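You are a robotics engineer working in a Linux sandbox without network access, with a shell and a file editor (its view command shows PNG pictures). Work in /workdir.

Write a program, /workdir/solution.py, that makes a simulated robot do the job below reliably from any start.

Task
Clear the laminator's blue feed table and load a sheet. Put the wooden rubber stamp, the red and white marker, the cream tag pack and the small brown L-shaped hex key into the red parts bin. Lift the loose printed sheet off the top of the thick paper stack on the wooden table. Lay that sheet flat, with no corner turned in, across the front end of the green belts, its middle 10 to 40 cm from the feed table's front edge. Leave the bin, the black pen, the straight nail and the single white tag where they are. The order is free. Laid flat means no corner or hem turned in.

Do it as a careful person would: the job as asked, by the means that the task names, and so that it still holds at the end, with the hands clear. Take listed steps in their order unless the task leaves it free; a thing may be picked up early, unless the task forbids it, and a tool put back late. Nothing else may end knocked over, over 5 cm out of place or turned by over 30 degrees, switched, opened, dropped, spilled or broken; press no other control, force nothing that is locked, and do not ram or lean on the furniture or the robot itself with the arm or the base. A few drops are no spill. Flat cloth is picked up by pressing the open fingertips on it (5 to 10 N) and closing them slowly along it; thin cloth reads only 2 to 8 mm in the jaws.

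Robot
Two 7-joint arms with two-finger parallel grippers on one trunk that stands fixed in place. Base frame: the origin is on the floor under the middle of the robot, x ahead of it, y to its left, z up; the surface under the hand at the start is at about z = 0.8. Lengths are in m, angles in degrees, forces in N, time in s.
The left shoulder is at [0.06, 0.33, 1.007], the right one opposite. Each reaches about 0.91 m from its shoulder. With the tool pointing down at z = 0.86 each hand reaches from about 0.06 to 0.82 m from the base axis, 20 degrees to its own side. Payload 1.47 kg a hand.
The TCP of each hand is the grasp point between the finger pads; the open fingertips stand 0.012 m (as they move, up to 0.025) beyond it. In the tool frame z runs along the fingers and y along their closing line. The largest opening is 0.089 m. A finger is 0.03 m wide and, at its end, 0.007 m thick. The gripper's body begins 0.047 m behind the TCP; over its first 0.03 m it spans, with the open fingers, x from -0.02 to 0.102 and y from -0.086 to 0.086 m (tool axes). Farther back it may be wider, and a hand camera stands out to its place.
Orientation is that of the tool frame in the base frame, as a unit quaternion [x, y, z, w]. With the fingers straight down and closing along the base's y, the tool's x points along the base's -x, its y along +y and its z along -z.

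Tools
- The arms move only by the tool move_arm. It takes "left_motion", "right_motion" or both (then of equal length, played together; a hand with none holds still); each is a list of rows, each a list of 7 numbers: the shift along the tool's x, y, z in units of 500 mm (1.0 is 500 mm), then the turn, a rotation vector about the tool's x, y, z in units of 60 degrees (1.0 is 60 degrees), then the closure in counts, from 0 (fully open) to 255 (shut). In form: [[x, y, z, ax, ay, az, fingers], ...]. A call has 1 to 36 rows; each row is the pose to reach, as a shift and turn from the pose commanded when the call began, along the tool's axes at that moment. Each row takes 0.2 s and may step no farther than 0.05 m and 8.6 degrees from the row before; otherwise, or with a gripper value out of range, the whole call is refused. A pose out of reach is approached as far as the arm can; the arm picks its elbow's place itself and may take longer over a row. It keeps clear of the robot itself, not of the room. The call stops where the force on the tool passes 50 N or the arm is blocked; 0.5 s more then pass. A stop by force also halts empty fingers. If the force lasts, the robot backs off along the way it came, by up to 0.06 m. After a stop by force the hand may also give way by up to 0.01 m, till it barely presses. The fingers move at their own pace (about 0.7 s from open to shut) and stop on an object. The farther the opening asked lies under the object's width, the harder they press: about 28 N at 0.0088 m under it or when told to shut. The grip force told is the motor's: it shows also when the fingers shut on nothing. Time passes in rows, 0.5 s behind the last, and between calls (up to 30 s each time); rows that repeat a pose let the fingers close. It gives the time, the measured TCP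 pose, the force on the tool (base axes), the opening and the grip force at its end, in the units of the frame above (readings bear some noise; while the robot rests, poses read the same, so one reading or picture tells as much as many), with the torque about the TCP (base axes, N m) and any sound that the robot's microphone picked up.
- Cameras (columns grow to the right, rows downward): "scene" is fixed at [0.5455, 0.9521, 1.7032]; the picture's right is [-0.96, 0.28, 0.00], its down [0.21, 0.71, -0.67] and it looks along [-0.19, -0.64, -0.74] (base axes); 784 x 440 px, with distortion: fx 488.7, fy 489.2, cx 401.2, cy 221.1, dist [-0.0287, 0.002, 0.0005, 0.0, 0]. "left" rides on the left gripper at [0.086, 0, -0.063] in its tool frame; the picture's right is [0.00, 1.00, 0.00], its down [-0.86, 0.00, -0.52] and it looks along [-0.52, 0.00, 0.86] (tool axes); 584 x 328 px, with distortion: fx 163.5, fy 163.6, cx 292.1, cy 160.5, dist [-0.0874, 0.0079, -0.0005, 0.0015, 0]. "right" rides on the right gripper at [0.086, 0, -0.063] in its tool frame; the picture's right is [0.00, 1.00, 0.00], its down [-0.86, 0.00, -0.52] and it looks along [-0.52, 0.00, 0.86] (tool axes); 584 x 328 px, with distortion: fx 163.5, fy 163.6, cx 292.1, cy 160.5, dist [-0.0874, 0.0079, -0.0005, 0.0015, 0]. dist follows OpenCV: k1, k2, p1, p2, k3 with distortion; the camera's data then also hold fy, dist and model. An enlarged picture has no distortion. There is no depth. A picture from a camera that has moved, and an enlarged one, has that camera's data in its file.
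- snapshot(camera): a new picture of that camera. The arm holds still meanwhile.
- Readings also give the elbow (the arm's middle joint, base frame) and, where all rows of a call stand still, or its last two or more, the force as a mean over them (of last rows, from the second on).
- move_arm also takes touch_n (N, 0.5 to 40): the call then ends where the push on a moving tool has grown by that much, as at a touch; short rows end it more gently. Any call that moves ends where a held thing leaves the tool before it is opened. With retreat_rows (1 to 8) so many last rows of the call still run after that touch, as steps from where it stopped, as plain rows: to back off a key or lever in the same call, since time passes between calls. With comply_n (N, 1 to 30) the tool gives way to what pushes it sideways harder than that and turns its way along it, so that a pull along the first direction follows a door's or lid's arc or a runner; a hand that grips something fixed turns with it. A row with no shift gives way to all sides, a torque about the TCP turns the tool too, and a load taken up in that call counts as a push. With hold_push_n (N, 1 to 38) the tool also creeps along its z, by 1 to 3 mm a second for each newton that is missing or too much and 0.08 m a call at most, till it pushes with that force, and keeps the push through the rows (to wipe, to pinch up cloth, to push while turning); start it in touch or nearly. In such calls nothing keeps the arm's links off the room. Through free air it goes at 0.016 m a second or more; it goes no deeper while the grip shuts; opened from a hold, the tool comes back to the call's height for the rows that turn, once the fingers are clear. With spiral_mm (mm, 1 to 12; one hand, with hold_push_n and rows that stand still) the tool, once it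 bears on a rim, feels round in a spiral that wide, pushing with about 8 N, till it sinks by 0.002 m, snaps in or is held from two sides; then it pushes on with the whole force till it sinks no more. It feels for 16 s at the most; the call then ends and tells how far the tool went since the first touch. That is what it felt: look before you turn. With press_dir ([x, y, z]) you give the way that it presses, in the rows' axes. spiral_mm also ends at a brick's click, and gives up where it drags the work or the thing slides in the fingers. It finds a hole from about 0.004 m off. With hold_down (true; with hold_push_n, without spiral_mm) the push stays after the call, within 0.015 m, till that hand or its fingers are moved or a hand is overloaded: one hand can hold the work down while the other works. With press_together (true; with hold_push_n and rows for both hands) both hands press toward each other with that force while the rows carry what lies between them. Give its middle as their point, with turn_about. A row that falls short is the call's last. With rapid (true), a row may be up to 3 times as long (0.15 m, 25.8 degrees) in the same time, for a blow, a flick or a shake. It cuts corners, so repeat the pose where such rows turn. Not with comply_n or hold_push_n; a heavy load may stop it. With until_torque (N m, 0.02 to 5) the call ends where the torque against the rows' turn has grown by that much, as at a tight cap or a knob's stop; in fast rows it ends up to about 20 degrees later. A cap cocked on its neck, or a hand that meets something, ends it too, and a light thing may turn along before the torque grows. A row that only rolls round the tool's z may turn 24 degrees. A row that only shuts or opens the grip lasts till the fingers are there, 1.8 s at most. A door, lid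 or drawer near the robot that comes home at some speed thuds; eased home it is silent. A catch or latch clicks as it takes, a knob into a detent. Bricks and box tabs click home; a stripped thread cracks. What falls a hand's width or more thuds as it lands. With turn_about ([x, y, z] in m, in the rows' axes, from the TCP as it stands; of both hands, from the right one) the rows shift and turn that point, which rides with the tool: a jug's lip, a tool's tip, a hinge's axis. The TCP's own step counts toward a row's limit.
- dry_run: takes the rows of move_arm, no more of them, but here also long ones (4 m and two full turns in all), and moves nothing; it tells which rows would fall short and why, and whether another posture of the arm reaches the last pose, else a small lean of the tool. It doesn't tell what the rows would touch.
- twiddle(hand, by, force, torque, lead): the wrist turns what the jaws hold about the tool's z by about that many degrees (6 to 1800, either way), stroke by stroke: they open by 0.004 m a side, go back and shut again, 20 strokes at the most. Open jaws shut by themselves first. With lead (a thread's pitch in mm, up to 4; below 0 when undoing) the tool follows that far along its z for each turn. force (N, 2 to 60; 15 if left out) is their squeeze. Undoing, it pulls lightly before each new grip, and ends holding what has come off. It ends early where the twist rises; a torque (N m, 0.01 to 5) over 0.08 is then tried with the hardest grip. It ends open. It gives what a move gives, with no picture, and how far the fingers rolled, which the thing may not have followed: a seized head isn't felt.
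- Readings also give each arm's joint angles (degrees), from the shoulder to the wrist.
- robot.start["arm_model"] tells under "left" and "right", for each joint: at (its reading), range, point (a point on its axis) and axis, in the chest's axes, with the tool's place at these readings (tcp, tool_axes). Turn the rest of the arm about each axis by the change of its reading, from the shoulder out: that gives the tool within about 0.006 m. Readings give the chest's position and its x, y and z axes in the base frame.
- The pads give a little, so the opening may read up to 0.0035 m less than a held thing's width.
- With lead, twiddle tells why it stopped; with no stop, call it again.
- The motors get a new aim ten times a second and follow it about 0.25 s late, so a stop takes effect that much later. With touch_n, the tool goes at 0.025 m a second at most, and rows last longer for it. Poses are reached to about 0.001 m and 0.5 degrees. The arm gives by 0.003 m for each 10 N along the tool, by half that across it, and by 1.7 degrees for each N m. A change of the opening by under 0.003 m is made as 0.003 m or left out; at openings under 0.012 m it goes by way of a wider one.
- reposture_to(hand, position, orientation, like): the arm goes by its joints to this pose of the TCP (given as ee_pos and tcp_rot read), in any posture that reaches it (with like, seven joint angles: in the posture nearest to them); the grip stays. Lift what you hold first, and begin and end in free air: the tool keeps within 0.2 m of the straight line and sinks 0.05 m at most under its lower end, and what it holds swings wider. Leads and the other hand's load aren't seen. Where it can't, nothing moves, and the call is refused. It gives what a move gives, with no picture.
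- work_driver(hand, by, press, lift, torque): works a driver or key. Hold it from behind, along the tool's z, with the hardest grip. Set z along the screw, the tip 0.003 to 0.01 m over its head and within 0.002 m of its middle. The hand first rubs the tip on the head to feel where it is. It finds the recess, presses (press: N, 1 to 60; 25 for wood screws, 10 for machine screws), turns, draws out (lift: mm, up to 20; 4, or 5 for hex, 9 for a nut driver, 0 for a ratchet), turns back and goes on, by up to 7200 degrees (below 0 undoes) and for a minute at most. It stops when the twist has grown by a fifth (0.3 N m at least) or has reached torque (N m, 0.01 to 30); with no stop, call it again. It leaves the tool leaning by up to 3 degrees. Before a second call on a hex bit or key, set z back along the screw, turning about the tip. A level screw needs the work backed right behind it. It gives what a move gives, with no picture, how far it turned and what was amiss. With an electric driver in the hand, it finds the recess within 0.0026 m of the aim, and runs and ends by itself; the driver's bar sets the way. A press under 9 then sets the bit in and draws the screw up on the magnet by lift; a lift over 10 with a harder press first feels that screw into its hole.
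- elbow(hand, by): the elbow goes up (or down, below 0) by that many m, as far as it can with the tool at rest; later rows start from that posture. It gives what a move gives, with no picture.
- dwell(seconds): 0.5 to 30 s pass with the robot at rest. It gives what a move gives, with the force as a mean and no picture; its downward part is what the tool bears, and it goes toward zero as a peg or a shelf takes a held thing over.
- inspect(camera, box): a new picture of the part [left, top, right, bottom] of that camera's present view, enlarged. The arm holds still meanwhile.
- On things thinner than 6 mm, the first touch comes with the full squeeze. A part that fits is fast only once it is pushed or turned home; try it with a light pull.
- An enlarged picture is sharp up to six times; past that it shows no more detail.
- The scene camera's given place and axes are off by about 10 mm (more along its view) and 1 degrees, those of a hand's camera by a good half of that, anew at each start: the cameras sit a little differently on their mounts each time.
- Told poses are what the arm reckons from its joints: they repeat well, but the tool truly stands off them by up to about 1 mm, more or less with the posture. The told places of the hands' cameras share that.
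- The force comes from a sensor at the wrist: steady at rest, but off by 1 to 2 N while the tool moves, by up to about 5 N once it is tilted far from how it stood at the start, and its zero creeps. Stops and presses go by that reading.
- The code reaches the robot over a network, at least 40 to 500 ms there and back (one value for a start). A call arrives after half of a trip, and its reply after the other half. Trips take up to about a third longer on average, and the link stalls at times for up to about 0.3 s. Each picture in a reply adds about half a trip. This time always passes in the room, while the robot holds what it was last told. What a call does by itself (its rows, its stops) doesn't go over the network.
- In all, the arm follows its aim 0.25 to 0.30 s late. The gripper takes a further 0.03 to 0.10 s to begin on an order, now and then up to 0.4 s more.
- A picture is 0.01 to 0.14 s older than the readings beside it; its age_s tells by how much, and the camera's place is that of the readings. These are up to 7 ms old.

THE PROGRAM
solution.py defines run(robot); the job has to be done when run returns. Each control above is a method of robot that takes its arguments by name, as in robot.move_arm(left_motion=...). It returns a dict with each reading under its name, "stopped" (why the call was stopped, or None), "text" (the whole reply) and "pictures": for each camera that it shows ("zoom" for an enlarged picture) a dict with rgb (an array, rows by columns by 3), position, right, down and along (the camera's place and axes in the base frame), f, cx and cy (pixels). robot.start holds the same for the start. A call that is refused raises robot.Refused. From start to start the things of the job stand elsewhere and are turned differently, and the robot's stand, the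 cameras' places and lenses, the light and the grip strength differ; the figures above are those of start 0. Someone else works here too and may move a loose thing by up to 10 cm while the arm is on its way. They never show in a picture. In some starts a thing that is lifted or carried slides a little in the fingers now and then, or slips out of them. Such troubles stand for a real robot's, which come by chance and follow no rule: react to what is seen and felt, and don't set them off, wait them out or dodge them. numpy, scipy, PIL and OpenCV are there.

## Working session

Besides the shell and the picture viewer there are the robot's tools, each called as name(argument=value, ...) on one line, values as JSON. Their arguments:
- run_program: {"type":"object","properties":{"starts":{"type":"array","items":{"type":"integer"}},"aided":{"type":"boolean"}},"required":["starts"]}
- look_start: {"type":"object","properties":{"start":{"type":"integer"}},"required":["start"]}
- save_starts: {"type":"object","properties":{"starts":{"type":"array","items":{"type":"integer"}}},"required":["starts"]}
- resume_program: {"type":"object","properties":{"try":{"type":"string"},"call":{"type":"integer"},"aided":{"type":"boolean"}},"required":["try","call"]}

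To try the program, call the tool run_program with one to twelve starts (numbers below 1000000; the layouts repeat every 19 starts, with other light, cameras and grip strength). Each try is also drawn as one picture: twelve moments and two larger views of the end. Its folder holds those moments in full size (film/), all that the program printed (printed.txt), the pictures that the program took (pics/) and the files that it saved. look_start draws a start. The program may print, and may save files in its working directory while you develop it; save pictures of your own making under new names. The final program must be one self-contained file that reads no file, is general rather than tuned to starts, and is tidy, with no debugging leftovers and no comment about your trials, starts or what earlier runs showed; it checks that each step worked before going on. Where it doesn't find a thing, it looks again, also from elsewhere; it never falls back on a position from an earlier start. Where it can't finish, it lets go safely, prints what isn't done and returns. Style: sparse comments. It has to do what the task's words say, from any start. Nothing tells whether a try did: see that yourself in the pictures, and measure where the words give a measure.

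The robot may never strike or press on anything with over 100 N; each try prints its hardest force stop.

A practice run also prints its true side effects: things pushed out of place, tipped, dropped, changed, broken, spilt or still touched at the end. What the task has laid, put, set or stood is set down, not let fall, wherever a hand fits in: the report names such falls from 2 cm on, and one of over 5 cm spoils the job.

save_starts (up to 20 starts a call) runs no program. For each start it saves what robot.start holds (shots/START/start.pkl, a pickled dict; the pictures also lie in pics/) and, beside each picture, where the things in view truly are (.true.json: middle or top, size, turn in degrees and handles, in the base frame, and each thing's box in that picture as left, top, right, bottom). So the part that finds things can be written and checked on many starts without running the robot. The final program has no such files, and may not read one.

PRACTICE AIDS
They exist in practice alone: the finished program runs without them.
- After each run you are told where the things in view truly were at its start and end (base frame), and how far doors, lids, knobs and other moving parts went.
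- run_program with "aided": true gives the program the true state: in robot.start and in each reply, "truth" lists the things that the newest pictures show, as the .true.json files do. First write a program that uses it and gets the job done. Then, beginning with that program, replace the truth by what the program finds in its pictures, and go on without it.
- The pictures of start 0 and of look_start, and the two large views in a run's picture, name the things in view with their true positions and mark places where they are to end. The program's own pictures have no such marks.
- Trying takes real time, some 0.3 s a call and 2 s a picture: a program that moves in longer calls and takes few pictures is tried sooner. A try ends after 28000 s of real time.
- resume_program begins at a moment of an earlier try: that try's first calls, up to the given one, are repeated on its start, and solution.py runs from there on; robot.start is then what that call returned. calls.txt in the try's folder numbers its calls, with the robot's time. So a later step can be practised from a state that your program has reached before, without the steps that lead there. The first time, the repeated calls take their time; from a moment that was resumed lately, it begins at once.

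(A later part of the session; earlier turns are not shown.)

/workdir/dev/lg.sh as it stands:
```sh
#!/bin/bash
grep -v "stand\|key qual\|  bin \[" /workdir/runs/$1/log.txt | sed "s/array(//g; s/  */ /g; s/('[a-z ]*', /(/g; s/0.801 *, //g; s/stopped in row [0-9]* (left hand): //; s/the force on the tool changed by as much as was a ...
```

run_program(starts=[109,110,111,20], aided=true)

```text
start 109: the program ran to its end; ended at 284 s after 124 calls; force stops 0; side effects: none; picture: runs/019_start109/film.png
truly, at the start (base frame, m): rubber stamp middle [0.492, 0.156, 0.84], turned 6.0 degrees; parts bin middle [0.73, 0.16, 0.864], turned 0.0 degrees; hex key middle [0.444, 0.373, 0.803], turned -96.0 degrees; outsize tag pack middle [0.394, 0.22, 0.819], turned 22.0 degrees; marker pen middle [0.548, 0.03, 0.809], turned 1.0 degrees; printed sheet middle [0.395, 0.761, 1.048], its own corners [[0.2, 0.955, 1.048], [0.291, 0.507, 1.048], [0.59, 0.568, 1.048], [0.499, 1.016, 1.048]], 100% lying open; feed belts top [0.44, 0.165, 0.802], turned -90.0 degrees; printed sheet bundle middle [0.394, 0.791, 1.032], turned -79.0 degrees; printed sheet bundle middle [0.395, 0.791, 1.009], turned -78.0 degrees; printed sheet bundle middle [0.396, 0.791, 0.987], turned -79.0 degrees; printed sheet bundle middle [0.395, 0.791, 0.964], turned -79.0 degrees; guide clamp screw middle [0.5, 0.538, 0.859], turned to 0.0 degrees (shut 0.0, open 180.0); printed sheet bundle middle [0.395, 0.791, 0.941], turned -79.0 degrees; front belt roller middle [0.254, 0.166, 0.774], turned to 0.0 degrees (shut 0.0, open 360.0); blank tag middle [0.487, 0.461, 0.8], its own corners [[0.434, 0.471, 0.8], [0.443, 0.43, 0.8], [0.539, 0.451, 0.8], [0.53, 0.492, 0.8]],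 100% lying open; side guide middle [0.576, 0.447, 0.823], slid to 0.0 (shut 0.0, open 0.03)
truly, at the end (base frame, m): rubber stamp middle [0.492, 0.156, 0.84], turned 6.0 degrees; parts bin middle [0.73, 0.16, 0.864], turned 0.0 degrees; hex key middle [0.756, 0.165, 0.807], turned -19.0 degrees; outsize tag pack middle [0.394, 0.22, 0.819], turned 22.0 degrees; marker pen middle [0.731, 0.191, 0.816], turned -60.0 degrees; printed sheet middle [0.395, 0.761, 1.048], its own corners [[0.2, 0.955, 1.048], [0.291, 0.507, 1.048], [0.59, 0.568, 1.048], [0.499, 1.016, 1.048]], 100% lying open; feed belts top [0.44, 0.165, 0.802], turned -90.0 degrees; side guide middle [0.576, 0.447, 0.823], slid to 0.0 (shut 0.0, open 0.03); pen cap middle [0.551, 0.443, 0.805], turned -89.0 degrees; blank tag middle [0.487, 0.461, 0.8], its own corners [[0.434, 0.471, 0.8], [0.443, 0.43, 0.8], [0.539, 0.451, 0.8], [0.53, 0.492, 0.8]], 100% lying open; guide clamp screw middle [0.5, 0.538, 0.859], turned to 0.0 degrees (shut 0.0, open 180.0); pen middle [0.599, 0.443, 0.804], turned -89.0 degrees; front belt roller middle [0.254, 0.166, 0.774], turned to 0.0 degrees (shut 0.0, open 360.0)
truly, parts that move: guide clamp screw turns from 0 (shut) to 180 (open) degrees: 0 at the start, 0 to 0 on the way, 0 at the end; front belt roller turns from 0 (shut) to 360 (open) degrees: 0 at the start, 0 to 0 on the way, 0 at the end; side guide slides from 0 (shut) to 30 (open) mm: 0 at the start, 0 to 0 on the way, 0 at the end; knee stop slides from 0 (shut) to 8 (open) mm: 0 at the start, 0 to 0 on the way, 0 at the end; conveyor belts slides from 0 (shut) to 500000 (open) mm: 0 at the start, 0 to 0 on the way, 0 at the end

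start 110: the program ran to its end; ended at 232 s after 111 calls; force stops 0; side effects: none; picture: runs/019_start110/film.png
truly, at the start (base frame, m): rubber stamp middle [0.53, 0.07, 0.84], turned -90.0 degrees; parts bin middle [0.73, 0.11, 0.864], turned 0.0 degrees; hex key middle [0.432, 0.107, 0.803], turned -90.0 degrees; outsize tag pack middle [0.32, 0.17, 0.819], turned -90.0 degrees; marker pen middle [0.44, -0.02, 0.809], turned 0.0 degrees; printed sheet middle [0.395, 0.711, 1.048], its own corners [[0.2, 0.905, 1.048], [0.291, 0.457, 1.048], [0.59, 0.518, 1.048], [0.499, 0.966, 1.048]], 100% lying open; feed belts top [0.44, 0.115, 0.802], turned -90.0 degrees; front belt roller middle [0.254, 0.116, 0.774], turned to 0.0 degrees (shut 0.0, open 360.0)
truly, at the end (base frame, m): rubber stamp middle [0.727, 0.061, 0.844], turned -14.0 degrees; parts bin middle [0.73, 0.11, 0.864], turned 0.0 degrees; hex key middle [0.721, 0.147, 0.807], turned 152.0 degrees; outsize tag pack middle [0.32, 0.17, 0.819], turned -90.0 degrees; marker pen middle [0.44, -0.02, 0.809], turned 0.0 degrees; printed sheet middle [0.395, 0.711, 1.048], its own corners [[0.2, 0.905, 1.048], [0.291, 0.457, 1.048], [0.59, 0.518, 1.048], [0.499, 0.966, 1.048]], 100% lying open; feed belts top [0.44, 0.115, 0.802], turned -90.0 degrees; side guide middle [0.576, 0.397, 0.823], slid to 0.0 (shut 0.0, open 0.03); pen cap middle [0.551, 0.393, 0.805], turned -89.0 degrees; blank tag middle [0.487, 0.411, 0.8], its own corners [[0.434, 0.421, 0.8], [0.443, 0.38, 0.8], [0.539, 0.401, 0.8], [0.53, 0.442, 0.8]], 100% lying open; guide clamp screw middle [0.5, 0.488, 0.859], turned to 0.0 degrees (shut 0.0, open 180.0); pen middle [0.599, 0.393, 0.804], turned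 -89.0 degrees; front belt roller middle [0.254, 0.116, 0.774], turned to 0.0 degrees (shut 0.0, open 360.0)
truly, parts that move: front belt roller turns from 0 (shut) to 360 (open) degrees: 0 at the start, 0 to 0 on the way, 0 at the end; side guide slides from 0 (shut) to 30 (open) mm: 0 at the start, 0 to 0 on the way, 0 at the end; guide clamp screw turns from 0 (shut) to 180 (open) degrees: 0 at the start, 0 to 0 on the way, 0 at the end; conveyor belts slides from 0 (shut) to 500000 (open) mm: -0 at the start, -0 to 0.4 on the way, 0.4 at the end

start 111: the program ran to its end; ended at 275 s after 120 calls; force stops 0; side effects: none; picture: runs/019_start111/film.png
truly, at the start (base frame, m): rubber stamp middle [0.53, 0.12, 0.84], turned -90.0 degrees; parts bin middle [0.73, 0.16, 0.864], turned 0.0 degrees; hex key middle [0.432, 0.157, 0.803], turned -90.0 degrees; outsize tag pack middle [0.32, 0.22, 0.819], turned -90.0 degrees; marker pen middle [0.44, 0.03, 0.809], turned 0.0 degrees; printed sheet middle [0.395, 0.761, 1.048], its own corners [[0.2, 0.955, 1.048], [0.291, 0.507, 1.048], [0.59, 0.568, 1.048], [0.499, 1.016, 1.048]], 100% lying open; feed belts top [0.44, 0.165, 0.802], turned -90.0 degrees; front belt roller middle [0.254, 0.166, 0.774], turned to 0.0 degrees (shut 0.0, open 360.0)
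truly, at the end (base frame, m): rubber stamp middle [0.729, 0.105, 0.844], turned 3.0 degrees; parts bin middle [0.732, 0.159, 0.864], turned 1.0 degrees; hex key middle [0.432, 0.157, 0.803], turned -90.0 degrees; outsize tag pack middle [0.32, 0.22, 0.819], turned -90.0 degrees; marker pen middle [0.739, 0.177, 0.813], turned -61.0 degrees; printed sheet middle [0.395, 0.761, 1.048], its own corners [[0.2, 0.955, 1.048], [0.291, 0.507, 1.048], [0.59, 0.568, 1.048], [0.499, 1.016, 1.048]], 100% lying open; feed belts top [0.44, 0.165, 0.802], turned -90.0 degrees; side guide middle [0.576, 0.447, 0.823], slid to 0.0 (shut 0.0, open 0.03); pen cap middle [0.551, 0.443, 0.805], turned -89.0 degrees; blank tag middle [0.487, 0.461, 0.8], its own corners [[0.434, 0.471, 0.8], [0.443, 0.43, 0.8], [0.539, 0.451, 0.8], [0.53, 0.492, 0.8]], 100% lying open; guide clamp screw middle [0.5, 0.538, 0.859], turned to 0.0 degrees (shut 0.0, open 180.0); pen middle [0.599, 0.443, 0.804], turned -89.0 degrees; front belt roller middle [0.254, 0.166, 0.774], turned to 0.0 degrees (shut 0.0, open 360.0)
truly, parts that move: front belt roller turns from 0 (shut) to 360 (open) degrees: 0 at the start, 0 to 0 on the way, 0 at the end; side guide slides from 0 (shut) to 30 (open) mm: 0 at the start, 0 to 0 on the way, 0 at the end; guide clamp screw turns from 0 (shut) to 180 (open) degrees: 0 at the start, 0 to 0 on the way, 0 at the end; conveyor belts slides from 0 (shut) to 500000 (open) mm: -0 at the start, -0 to 0.1 on the way, 0.1 at the end; knee stop slides from 0 (shut) to 8 (open) mm: 0 at the start, 0 to 0 on the way, 0 at the end

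start 20: the program ran to its end; ended at 366 s after 143 calls; force stops 0; side effects: none; picture: runs/019_start20/film.png
truly, at the start (base frame, m): rubber stamp middle [0.5, 0.326, 0.84], turned -81.0 degrees; parts bin middle [0.73, 0.21, 0.864], turned 0.0 degrees; hex key middle [0.587, 0.32, 0.803], turned -29.0 degrees; outsize tag pack middle [0.322, 0.209, 0.819], turned -11.0 degrees; marker pen middle [0.468, 0.05, 0.809], turned 161.0 degrees; printed sheet middle [0.395, 0.811, 1.048], its own corners [[0.2, 1.005, 1.048], [0.291, 0.557, 1.048], [0.59, 0.618, 1.048], [0.499, 1.066, 1.048]], 100% lying open; feed belts top [0.44, 0.215, 0.802], turned -90.0 degrees
truly, at the end (base frame, m): rubber stamp middle [0.738, 0.153, 0.844], turned -3.0 degrees; parts bin middle [0.743, 0.208, 0.864], turned 0.0 degrees; outsize tag pack middle [0.734, 0.221, 0.826], turned 0.0 degrees; marker pen middle [0.468, 0.05, 0.809], turned 161.0 degrees; printed sheet middle [0.395, 0.811, 1.048], its own corners [[0.2, 1.005, 1.048], [0.291, 0.557, 1.048], [0.59, 0.618, 1.048], [0.499, 1.066, 1.048]], 100% lying open; feed belts top [0.44, 0.215, 0.802], turned -90.0 degrees; side guide middle [0.575, 0.497, 0.823], slid to 0.0 (shut 0.0, open 0.03); pen cap middle [0.551, 0.493, 0.805], turned -89.0 degrees; blank tag middle [0.486, 0.511, 0.8], its own corners [[0.434, 0.521, 0.8], [0.443, 0.48, 0.8], [0.539, 0.501, 0.8], [0.53, 0.542, 0.8]], 100% lying open; guide clamp screw middle [0.5, 0.588, 0.859], turned to 0.0 degrees (shut 0.0, open 180.0); pen middle [0.599, 0.493, 0.804], turned -89.0 degrees; front belt roller middle [0.254, 0.216, 0.774], turned to 0.0 degrees (shut 0.0, open 360.0)
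truly, parts that move: front belt roller turns from 0 (shut) to 360 (open) degrees: 0 at the start, 0 to 0 on the way, 0 at the end; side guide slides from 0 (shut) to 30 (open) mm: 0 at the start, 0 to 0 on the way, 0 at the end; guide clamp screw turns from 0 (shut) to 180 (open) degrees: 0 at the start, 0 to 0 on the way, 0 at the end; knee stop slides from 0 (shut) to 8 (open) mm: 0 at the start, 0 to 0 on the way, 0 at the end; conveyor belts slides from 0 (shut) to 500000 (open) mm: 0 at the start, 0 to 0.2 on the way, 0.2 at the end
```

```bash
cd /workdir && dev/lg.sh 019_start109 200 | head -60; for s in 110 111 20; do echo "#### $s"; dev/lg.sh 019_start$s | sed -n '/====/,$p' | grep -v "^ stop.*touch"; done
```

```text
table 0.19200000000000006 0.1651052667108162 [ 2.8683 3.9154 -11.8237 1.7333 12.9423 4.3446] [1.0275 1. 0.9648]
survey {'stamp': ([0.4904, 0.1561, 4.607 ])), 'tag pack': ([ 0.3933, 0.2205, -157.8683])), 'marker': ([0.5466, 0.0322, 0. ])), 'hex key': ([ 0.4563, 0.3847, -128.1696]))}
survey {'hex key': ([ 0.4562, 0.385 , -128.0514]))}
plan hex key [ 55. 0. 0. 24. 24. -95. -6. 13. 1.] [ 3. 5. 28. 52. 54.] 40 0.063
close hex key [-1.6787 1.6073 0. 0.9512]
 stop left touch[0.447, 0.3863, 0.8219] [0.1, -0.4, 0.5] 0.064
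 down [ 0.0006 0.0001 -0.0056] [0.1, -0.4, 0.5]
 gripped [ 0.001 0.0002 -0.0023] 0.0216 [-1.0, 0.9, 8.6]
 lifted 0.0216 [39.7, -21.8, -43.2, 131.5, -16.2, 65.6, -81.6] [0.0269, 0.4037, 1.2929]
 over bin 0.9484978540772532 [34.8, 40.4, -38.0, 69.1, 32.1, 65.6, -57.9] [0.26, 0.2301, 1.203]
 stop left touch [0.7397, 0.1822, 0.8348] [0.1, -0.1, 0.8] 0.0216
 put [-0.0009 -0.0008 0.0004] 0.0216 [0.1, -0.1, 0.8]
 in bin hex key [ 0.7465 0.1785 0.805 -50.5499] [ 0.7535 0.1847 0.8061 -94.8098]
survey {'hex key': ([ 0.563 , 0.0301, -180. ]))}
plan hex key [-198. 0. 0. 10. 30. 130. 0. -9. 0.] [11. 7. 20. 21. 54.] 170 0.045
close hex key None
Trying again: the hex key is no longer where it lay.
 in bin hex key [ 0.746 0.1783 0.805 -50.2871] [ 0.746 0.1782 0.805 -50.3071]
survey {'hex key': ([ 0.577 , 0.0302, -0.2702]))}
plan hex key [-115. 0. 0. 8. 41. -50. -0. 9. 0.] [ 7. 7. 15. 25. 54.] -10 0.045
close hex key None
Trying again: the hex key is no longer where it lay.
 in bin hex key [ 0.746 0.1781 0.805 -50.0571] [ 0.746 0.1783 0.805 -50.5299]
survey {'hex key': ([ 0.577 , 0.0302, -0.387 ]))}
plan hex key [138. 0. 0. 8. 41. -50. -0. 9. 0.] [ 8. 7. 15. 24. 54.] -10 0.045
close hex key None
Trying again: the hex key is no longer where it lay.
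 in bin hex key [ 0.746 0.1785 0.805 -50.209 ] [ 0.746 0.1786 0.805 -50.0571]
survey {'hex key': ([ 0.5769, 0.0303, -1.5059]))}
plan hex key [175. 0. 0. 8. 41. -50. -0. 9. 0.] [10. 7. 15. 24. 54.] -10 0.045
close hex key None
Trying again: the hex key is no longer where it lay.
 in bin hex key [ 0.7461 0.1785 0.805 -49.8232] [ 0.7465 0.1785 0.805 -50.209 ]
survey {'hex key': ([ 0.5631, 0.0302, -178.5051]))}
plan hex key [-164. 0. 0. 10. 29. 130. 1. -9. 0.] [ 9. 7. 21. 22. 54.] 170 0.045
close hex key [-11.0636 -0.2837 0. -0.2476]
 stop left touch[0.5519, 0.0293, 0.8249] [-0.2, -0.1, 0.4] 0.0451
 down [-0. 0.0004 -0.0026] [-0.2, -0.1, 0.4]
 gripped [-0. 0.0004 -0.0026] 0.0167 [-0.8, 0.6, 6.9]
 lifted 0.0167 [5.5, 23.4, 32.1, 88.8, -12.8, 71.5, 30.4] [0.2139, 0.2869, 1.2579]
 over bin 0.9750649350649351 [-0.5, 46.0, 29.3, 53.4, -28.3, 80.0, -36.1] [0.3031, 0.3059, 1.1771]
 put [ 0. 0. -0.] 0.0165 [0.3, -0.8, 2.6]
 in bin hex key [ 0.739 0.1784 0.805 123.0557] [ 0.7396 0.1898 0.805 130.0103]
survey {}
[]
#### 110
==== set
survey {'tag pack': ([ 0.3213, 0.1713, -89.605 ])), 'marker': ([ 0.4365, -0.0195, 0. ])), 'hex key': ([ 0.549 , 0.0882, 90. ]))}
plan hex key [125. 0. 0. 10. 28. 120. 3. -7. 0.] [29. 8. 18. 16. 50.] -180 0.04
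close hex key [ 0.1509 -0.7937 0. 1.4949]
 down [ 0.0004 -0.0003 -0.0018] [0.2, 0.1, 0.5]
 gripped [ 0.0016 -0.001 0.0011] 0.0 [-0.1, -0.2, 7.9]
Trying again: the hex key was missed.
 in bin hex key [ 0.6743 0.2031 0.805 -96.4245] [0.7272 0.1087 0.805 0.2428]
survey {'tag pack': ([ 0.3213, 0.1706, -90.8506])), 'marker': ([ 0.4356, -0.0193, 0. ])), 'hex key': ([ 0.542 , 0.0872, 89.9999]))}
plan hex key [-192. 0. 0. 10. 29. 120. 3. -7. 0.] [36. 7. 18. 15. 51.] -180 0.04
close hex key [1.5882 0.3355 0. 2.4919]
 down [ 0.0012 0.0008 -0.0018] [-0.3, -0.2, 0.8]
 gripped [0.0025 0.0001 0.001 ] 0.0032 [0.4, 0.2, 8.0]
 lifted 0.0032 [-23.3, 23.5, 59.4, 98.1, -21.4, 70.9, -46.3] [0.2081, 0.3439, 1.2651]
 over bin 0.9920159680638723 [0.2, 52.1, 40.0, 46.2, -34.5, 83.4, -32.0] [0.3159, 0.2951, 1.1547]
 put [ 0. 0. -0.] 0.0032 [0.5, -0.1, 0.6]
 in bin hex key [ 0.7249 0.1299 0.805 121.2944] [ 0.7365 0.1372 0.805 119.6803]
survey {'tag pack': ([ 0.321 , 0.171 , -89.7722])), 'marker': ([ 0.4359, -0.0198, 0. ]))}
['the marker is not in the bin', 'the tag pack is not in the bin']
#### 111
==== set
survey {'tag pack': ([ 0.3226, 0.2213, -89.1494])), 'marker': ([ 0.6394, 0.1425, 89.5863])), 'hex key': ([ 0.4416, 0.1719, -122.3121]))}
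plan marker [ 18. 18. -21. 10. 3. -55. 9. -2. 1.] [-52. 7. 7. 19. 8.] 0 0.035
plan marker [ 69. 12. -4. 11. 15. -61. 3. 2. 2.] [-53. 8. 11. 23. 9.] 0 0.028
 rake marker [ 0.0003 -0.0004 -0.0004] [0.6243 0.2325 0.8244] [ 0. -0.245 0. ] [ 0.2588 -0.9659 0. ] [ 0.5947 0.1593 -0.788 ] [-27.1, 26.5, 39.8, 122.7, -95.8, 28.4, 15.6]
 raked [0.0011 0.0031 0.0053] [0.4, 0.7, 0.1]
survey {'tag pack': ([ 0.3219, 0.221 , -89.7722])), 'marker': ([ 0.5906, -0.0109, -24.8829])), 'hex key': ([ 0.4417, 0.1719, -122.1836]))}
plan marker [ 4. 7. -4. 11. 17. -61. 0. 4. 0.] [31. 8. 11. 27. 10.] 0 0.035
close marker [-0.3148 -0.618 0. 0.0277]
 down [0. 0. 0.] [0.0, 0.5, -0.4]
 gripped [0. 0. 0.] 0.0168 [0.0, 0.5, 0.0]
 lifted 0.0168 [6.0, 28.4, 35.5, 84.7, -19.5, 65.3, 19.5] [0.2328, 0.281, 1.2441]
 over bin 0.6936936936936937 [-6.9, 45.8, 34.7, 56.4, -22.2, 76.2, -39.6] [0.302, 0.3289, 1.1801]
 put [ 0. 0. -0.0001] 0.0168 [0.1, 0.1, 0.0]
 in bin marker [ 0.7412 0.1798 0.805 -59.7953] [ 0.7432 0.1775 0.805 -59.649 ]
survey {'tag pack': ([ 0.3221, 0.2212, -90.6834])), 'hex key': ([ 0.4406, 0.1719, -121.449 ]))}
['the hex key is not in the bin', 'the tag pack is not in the bin']
#### 20
==== set
survey {'tag pack': ([ 0.6313, 0.1853, -94.7544])), 'marker': ([ 0.4661, 0.0493, 160.7034]))}
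plan tag pack [162. 35. 28. 13. 13. 189. -20. -0. 4.] [-41. 5. 5. 64. 23.] 180 0.057
plan tag pack [-249. 12. 27. -7. 18. -180. -7. -1. 5.] [-45. 5. 12. 48. 31.] -180 0.05
 rake tag pack [-0.0001 0.0001 -0.0011] [0.6207 0.2568 0.8297] [ 0. -0.245 0. ] [-0.7912 -0.4568 -0.4067] [ 0.3522 0.2034 -0.9135] [-44.7, 38.5, 62.2, 116.8, -74.8, 48.8, -88.1]
 raked [0.001 0.1084 0.002 ] [0.1, 0.9, -1.0]
survey {'tag pack': ([ 0.6542, 0.0673, -76.3595])), 'marker': ([ 0.4663, 0.0495, 161.131 ]))}
plan tag pack [-174. 8. 2. 7. 20. -124. 3. -1. 3.] [-3. 4. 14. 17. 13.] -180 0.057
plan tag pack [-258. 9. 1. 9. 15. 126. 4. -0. 6.] [-3. 5. 12. 38. 14.] -180 0.05
close tag pack [-0.0897 0.1634 -0. 1.2456]
 down [-0.0003 0. 0.0384] [-0.6, 0.2, 0.3]
Trying again: the fingers met something beside the tag pack.
 in bin tag pack None [ 0.7425 0.2084 0.805 -0.0687]
survey {'tag pack': ([ 0.6523, 0.0679, -75.1139])), 'marker': ([ 0.4662, 0.0492, 160.7034]))}
plan tag pack [228. 2. 28. -8. 12. 179. -0. -0. 12.] [ 8. 5. 10. 33. 25.] 180 0.057
close tag pack [ 1.5862 -0.2072 0. 0. ]
 down [0. 0. 0.] [0.5, 0.0, -0.3]
 gripped [0. 0. 0.] 0.038 [0.7, -0.1, -0.4]
 lifted 0.038 [-133.4, -59.8, 115.7, 39.7, 50.2, 99.6, 115.8] [0.2759, 0.1699, 1.1348]
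 over bin 0.8599487617421008 [-142.6, -49.0, 124.2, 58.1, 39.2, 87.6, -7.6] [0.277, 0.218, 1.177]
 put [ 0.0001 0.0002 -0.0085] 0.038 [0.4, -0.1, -0.5]
 in bin tag pack [ 0.7328 0.2194 0.8086 -179.6061] [ 0.7343 0.2205 0.8086 179.3943]
survey {'marker': ([ 0.4661, 0.0488, 160.7034]))}
['the marker is not in the bin']
```

```bash
cd /workdir && ./build.sh && wc -l src/*.py solution.py && cat build.sh && cat dev/sm.sh && cat dev/lg.sh
```

```text
    43 src/a_head.py
    76 src/b_arm.py
   149 src/c_view.py
   309 src/d_see.py
    43 src/d_sheet.py
   167 src/e_plan.py
    98 src/f_job.py
   251 src/g_clear.py
   135 src/h_load.py
    13 src/z_run.py
  1284 solution.py
  2568 total
#!/bin/bash
cd /workdir
if [ "$1" = final ]; then cat src/[a-z]_*.py | grep -v '#dbg$' > solution.py; else cat src/[a-z]_*.py > solution.py; fi
python3 -m pyflakes solution.py 2>/dev/null; python3 -c "import ast;ast.parse(open('/workdir/solution.py').read())"
#!/bin/bash
# short summary of the logs of a run index
for d in /workdir/runs/$1_*; do echo "== $(basename $d)"; grep -E "Trying|Stopped|Not done|Done|short|Error|50 N|left the tool" $d/log.txt | cut -c1-${2:-170}; done
#!/bin/bash
grep -v "stand\|key qual\|  bin \[" /workdir/runs/$1/log.txt | sed "s/array(//g; s/  */ /g; s/('[a-z ]*', /(/g; s/0.801 *, //g; s/stopped in row [0-9]* (left hand): //; s/the force on the tool changed by as much as was asked; the c*/touch/" | cut -c1-${2:-230}
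```

```bash
cd /workdir && cat src/a_head.py src/b_arm.py src/c_view.py
```

```text
"""Clears the laminator's feed table into the parts bin and lays the loose sheet across the belts."""
from dataclasses import dataclass

import cv2
import numpy as np
from scipy import ndimage as ndi
from scipy.optimize import differential_evolution, least_squares, minimize
from scipy.spatial.transform import Rotation as Rot
from scipy.stats import theilslopes

TABLE = 0.801
UP = np.array([0.0, 0.0, 1.0])
SHOULDER = {"left": np.array([0.06, 0.33, 1.007]), "right": np.array([0.06, -0.33, 1.007])}
OPEN = 0.089


class Trouble(Exception):
    """A step that cannot be carried out."""


def turn(axes, *degrees):
    angles = np.stack(np.broadcast_arrays(*degrees), -1)
    matrices = Rot.from_euler(axes, angles.reshape(-1, len(axes)), degrees=True).as_matrix()
    return matrices.reshape(*angles.shape[:-1], 3, 3)


def wrap(angle, period=360.0):
    return (angle + period / 2) % period - period / 2


def facing(yaw, pitch=0.0):
    """Tool axes with the fingers down and the camera on the side `yaw`; pitch raises the camera."""
    return turn("ZXY", yaw, 180.0, pitch)


def heading(vector):
    return np.degrees(np.arctan2(vector[..., 1], vector[..., 0]))


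def line(a, b, spacing=0.007):
    return np.linspace(a, b, int(np.linalg.norm(np.subtract(a, b)) / spacing) + 2)


# ---------------------------------------------------------------- arms

class Arm:
    """Moves one hand to poses given in the base frame."""

    def __init__(self, robot, side):
        self.robot, self.side = robot, side
        self.reply = robot.start
        self.width = OPEN
        self.p, self.R = self.measured()

    def read(self, name):
        return self.reply[f"{self.side}_{name}"]

    def measured(self):
        return np.array(self.read("ee_pos")), Rot.from_quat(self.read("tcp_rot")).as_matrix()

    def settle(self, p, R):
        """Takes (p, R) as the commanded pose if the hand got there, else the measured pose."""
        q, S = self.measured()
        miss, twist = np.linalg.norm(q - p), np.degrees(Rot.from_matrix(R.T @ S).magnitude())
        stopped = self.reply["stopped"]
        self.p, self.R = (q, S) if stopped or miss > 0.003 or twist > 1.5 else (p, R)
        return not stopped and miss < 0.008 and twist < 3

    def rows(self, poses):
        count = int(np.clip(round(255 * (1 - self.width / OPEN)), 0, 255))
        return [[*(self.R.T @ (p - self.p) / 0.5).tolist(),
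                 *(Rot.from_matrix(self.R.T @ R).as_rotvec(degrees=True) / 60).tolist(), count] for p, R in poses]

    def play(self, poses, **options):
        for i in range(0, len(poses), 36):
            part = poses[i:i + 36]
            self.reply = self.robot.move_arm(**{f"{self.side}_motion": self.rows(part)}, **options)
            if self.reply["stopped"]: print("   stop", self.side, self.reply["stopped"][:90], self.read("ee_pos"), self.read("wrist_force"), self.read("opening"))  #dbg
            if not self.settle(*part[-1]):
                if not self.reply["stopped"]: print("   short", part[-1][0], self.read("ee_pos"), self.read("joint angles"))  #dbg
                return False
        return True

    def steps(self, start, end, step):
        """Poses along a straight line; the wrist rolls the way round that keeps off its limit."""
        (p0, R0), (p1, R1) = start, end
        swing = 0.0
        if max(R0[2, 2], R1[2, 2]) < -0.6:
            out = [heading(p - SHOULDER[self.side]) for p in (p0, p1)]
            yaw = [o + wrap(heading(R[:, 0]) - o) for o, R in zip(out, (R0, R1))]
            swing = yaw[1] - yaw[0] if Rot.from_matrix(R0.T @ R1).magnitude() > 0.6 else 0.0
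        rest = Rot.from_matrix(R0.T @ turn("Z", -swing) @ R1).as_rotvec()
        angle = abs(swing) + np.degrees(np.linalg.norm(rest))
        n = int(max(np.linalg.norm(p1 - p0) / step, angle / min(8.0, 250 * step + 1))) + 1
        return [(p0 + (p1 - p0) * k, turn("Z", swing * k) @ R0 @ Rot.from_rotvec(rest * k).as_matrix())
                for k in np.arange(1, n + 1) / n]

    def follow(self, waypoints, step=0.04, **options):
        poses = [(self.p, self.R)]
        for p, R in waypoints:
            poses += self.steps(poses[-1], (np.asarray(p, float), R), step)
        return self.play(poses[1:] + poses[-1:], **options)

    def move(self, p, R=None, step=0.04, **options):
        return self.follow([(p, self.R if R is None else R)], step, **options)

    def grip(self, width, **options):
        self.width = width
        self.play([(self.p, self.R)] * 6, **options)

    def reposture(self, p, R, like):
        try:
            self.reply = self.robot.reposture_to(hand=self.side, position=np.asarray(p, float).tolist(),
                                                 orientation=Rot.from_matrix(R).as_quat().tolist(), like=like)
        except self.robot.Refused:
            return self.move(p, R)
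        return self.settle(np.asarray(p, float), R)


# ---------------------------------------------------------------- shapes

def block(x, y, z):
    return np.array([(a, b, c) for a in x for b in y for c in z], float)


def rod(start, end, radius):
    angle = np.linspace(0, 2 * np.pi, 12, endpoint=False)[:, None]
    axis = np.subtract(end, start) / np.linalg.norm(np.subtract(end, start))
    ring = radius * (np.cos(angle) * np.array([0, 1, 0]) + np.sin(angle) * np.cross(axis, [0, 1, 0]))
    return np.vstack([ring + start, ring + end])


def ball(centre, radius):
    k = np.arange(80) + 0.5
    z, angle = 1 - k / 40, 2.39996 * k
    return centre + radius * np.c_[np.sqrt(1 - z * z) * np.cos(angle), np.sqrt(1 - z * z) * np.sin(angle), z]


def placed(points, pose):
    """Points of a thing at pose (x, y, z, turn)."""
    return points @ turn("Z", pose[3]).T + pose[:3]


def path(*corners, spacing=0.008):
    return np.vstack([line(a, b, spacing)[:-1] for a, b in zip(corners, corners[1:])] + [corners[-1]])


def fingertip(width):
    """How far the fingertips stand beyond the TCP at an opening."""
    return np.sqrt(0.055 ** 2 - (width / 2 - 0.009) ** 2) - 0.03


def hand_parts(width):
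    """Points on the hand's edges in tool axes: both pads, both linkages, the body, then what lies out of view."""
    y, z = width / 2, fingertip(width)
    swing = np.arcsin((y - 0.009) / 0.055) + 0.485
    knee = np.array([0.009, 0.035 + 0.056 * np.sin(swing), 0.056 * np.cos(swing) - 0.091])
    root = (0.016, y + 0.014, z - 0.04)
    pad = path((0.016, y, z - 0.02), (0.016, y, z), (0.016, y + 0.007, z), (0.016, y + 0.013, z - 0.009), root)
    link = path((0.016, y, z - 0.04), root, knee + [0.003, -0.004, 0.005], knee, (0.009, 0.045, -0.075))
    body = path((0.024, 0.0, -0.047), (0.022, 0.048, -0.048), (0.028, 0.049, -0.08), spacing=0.012)
    rest = np.vstack([path((0.03, 0.049, -0.095), (0.036, 0.04, -0.15), (0.035, 0.035, -0.3), spacing=0.02) * [s, 1, 1]
                      for s in (1, -1)]
                     + [path((-0.03, 0.02, -0.08), (-0.058, 0.02, -0.08), (-0.058, 0.02, -0.12), spacing=0.012),
                        path((0.035, 0.006, -0.108), (0.075, 0.014, -0.072), (0.097, 0.014, -0.058), (0.11, 0.014, -0.08))])

    def mirrored(points, axis):
        return np.vstack([points, points * (1 - 2 * np.eye(3)[axis])])

    fingers = [mirrored(part, 0) * [1, side, 1] for part in (pad, link) for side in (1, -1)]
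    return fingers + [mirrored(mirrored(body, 0), 1), mirrored(rest, 1)]


# ---------------------------------------------------------------- pictures

class View:
    """A picture with its camera; `mount` is the camera's shift and turn from its told place."""

    def __init__(self, picture, mount=np.zeros(6)):
        self.rgb = picture["rgb"]
        self.h, self.w = self.rgb.shape[:2]
        self.focal = np.array([picture["f"], picture.get("fy", picture["f"])])
        self.centre = np.array([picture["cx"], picture["cy"]])
        self.dist = np.array(picture.get("dist", np.zeros(5)), float)
        axes = np.c_[picture["right"], picture["down"], picture["along"]]
        self.told = np.array(picture["position"], float), Rot.from_matrix(axes).as_matrix()
        self.hand = []
        self.correct(mount)

    def correct(self, mount):
        p, R = self.told
        self.p, self.R = p + R @ mount[:3], R @ Rot.from_rotvec(mount[3:6]).as_matrix()

    def project(self, points):
        d = (np.asarray(points, float) - self.p) @ self.R
        depth = np.maximum(d[..., 2], 1e-3)
        x, y = (d[..., 0] / depth).clip(-9, 9), (d[..., 1] / depth).clip(-9, 9)
        k1, k2, p1, p2, _ = self.dist
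        r2 = x * x + y * y
        gain = np.maximum(1 + k1 * r2 + k2 * r2 * r2, 0.6)
        u = x * gain + 2 * p1 * x * y + p2 * (r2 + 2 * x * x)
        v = y * gain + 2 * p2 * x * y + p1 * (r2 + 2 * y * y)
        return (np.stack([u, v], -1) * self.focal + self.centre).clip(-9000, 9000)

    def rays(self, pixels):
        flat = ((np.asarray(pixels, float) - self.centre) / self.focal).reshape(-1, 1, 2)
        flat = cv2.undistortPointsIter(flat, np.eye(3), self.dist, None, None, (3, 30, 1e-8)).reshape(-1, 2)
        return np.c_[flat, np.ones(len(flat))]

    def on_plane(self, pixels, z):
        d = self.rays(pixels) @ self.R.T
        return self.p + d * (z - self.p[2]) / np.minimum(d[:, 2:], -1e-3)

    def overhead(self, image, xs, ys, z):
        """The image as seen from above on the plane z: rows run along x, columns along y."""
        uv = self.project(np.stack(np.broadcast_arrays(xs[:, None], ys, z), -1)).astype(np.float32)
        return cv2.remap(image.astype(np.float32), uv[..., 0], uv[..., 1], cv2.INTER_LINEAR)

    def box(self, points):
        uv = self.project(points).reshape(-1, 2)
        size = np.array([self.w - 1, self.h - 1])
        low = uv.min(0).clip(0, size - 20)
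        return np.r_[low, uv.max(0).clip(low + 20, size)].tolist()

    def outline(self, pieces):
        """Mask of convex pieces, as (window of the picture, mask within it)."""
        if self.dist.any():
            pieces = [np.linspace(p[:, None], p, 7).reshape(-1, 3) if len(p) <= 8 else p for p in pieces]
        polygons = [self.project(piece) for piece in pieces]
        every, size = np.vstack(polygons), [self.w - 1, self.h - 1]
        low, high = np.floor(every.min(0)).clip(0, size).astype(int), np.ceil(every.max(0)).clip(0, size).astype(int) + 1
        mask = np.zeros((high - low)[::-1], np.uint8)
        for polygon in polygons:
            cv2.fillConvexPoly(mask, cv2.convexHull(np.round((polygon - low) * 16).astype(np.int32)), 1, cv2.LINE_8, 4)
        return np.s_[low[1]:high[1], low[0]:high[0]], mask.astype(bool)

    def cover(self, pieces, margin):
        """Mask of convex pieces, grown by an angle in radians."""
        mask = np.zeros((self.h, self.w), np.uint8)
        if len(pieces):
            window, part = self.outline(pieces)
            mask[window] = part
        return cv2.dilate(mask, np.ones((2 * int(margin * self.focal[0] + 1) + 1,) * 2, np.uint8)).astype(bool)


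class Eye:
    """The camera on a hand."""

    def __init__(self, arm):
        self.arm, self.mount, self.white = arm, np.zeros(6), np.ones(3, np.float32)
        self.lens = View(arm.robot.start["pictures"][arm.side])
        p, R = self.lens.told
        self.seat = arm.R.T @ (p - arm.p), arm.R.T @ R

    def look(self, points=None):
        """The whole view, or an enlarged part that holds the points."""
        arm = self.arm
        if points is None:
            picture = arm.robot.snapshot(camera=arm.side)["pictures"][arm.side]
        else:
            self.lens.told = arm.p + arm.R @ self.seat[0], arm.R @ self.seat[1]
            self.lens.correct(self.mount)
            picture = arm.robot.inspect(camera=arm.side, box=self.lens.box(points))["pictures"]["zoom"]
        view = View(picture, self.mount)
        view.hand = [part @ arm.R.T + arm.p for part in hand_parts(arm.read("opening"))[:5]]
        return view
```

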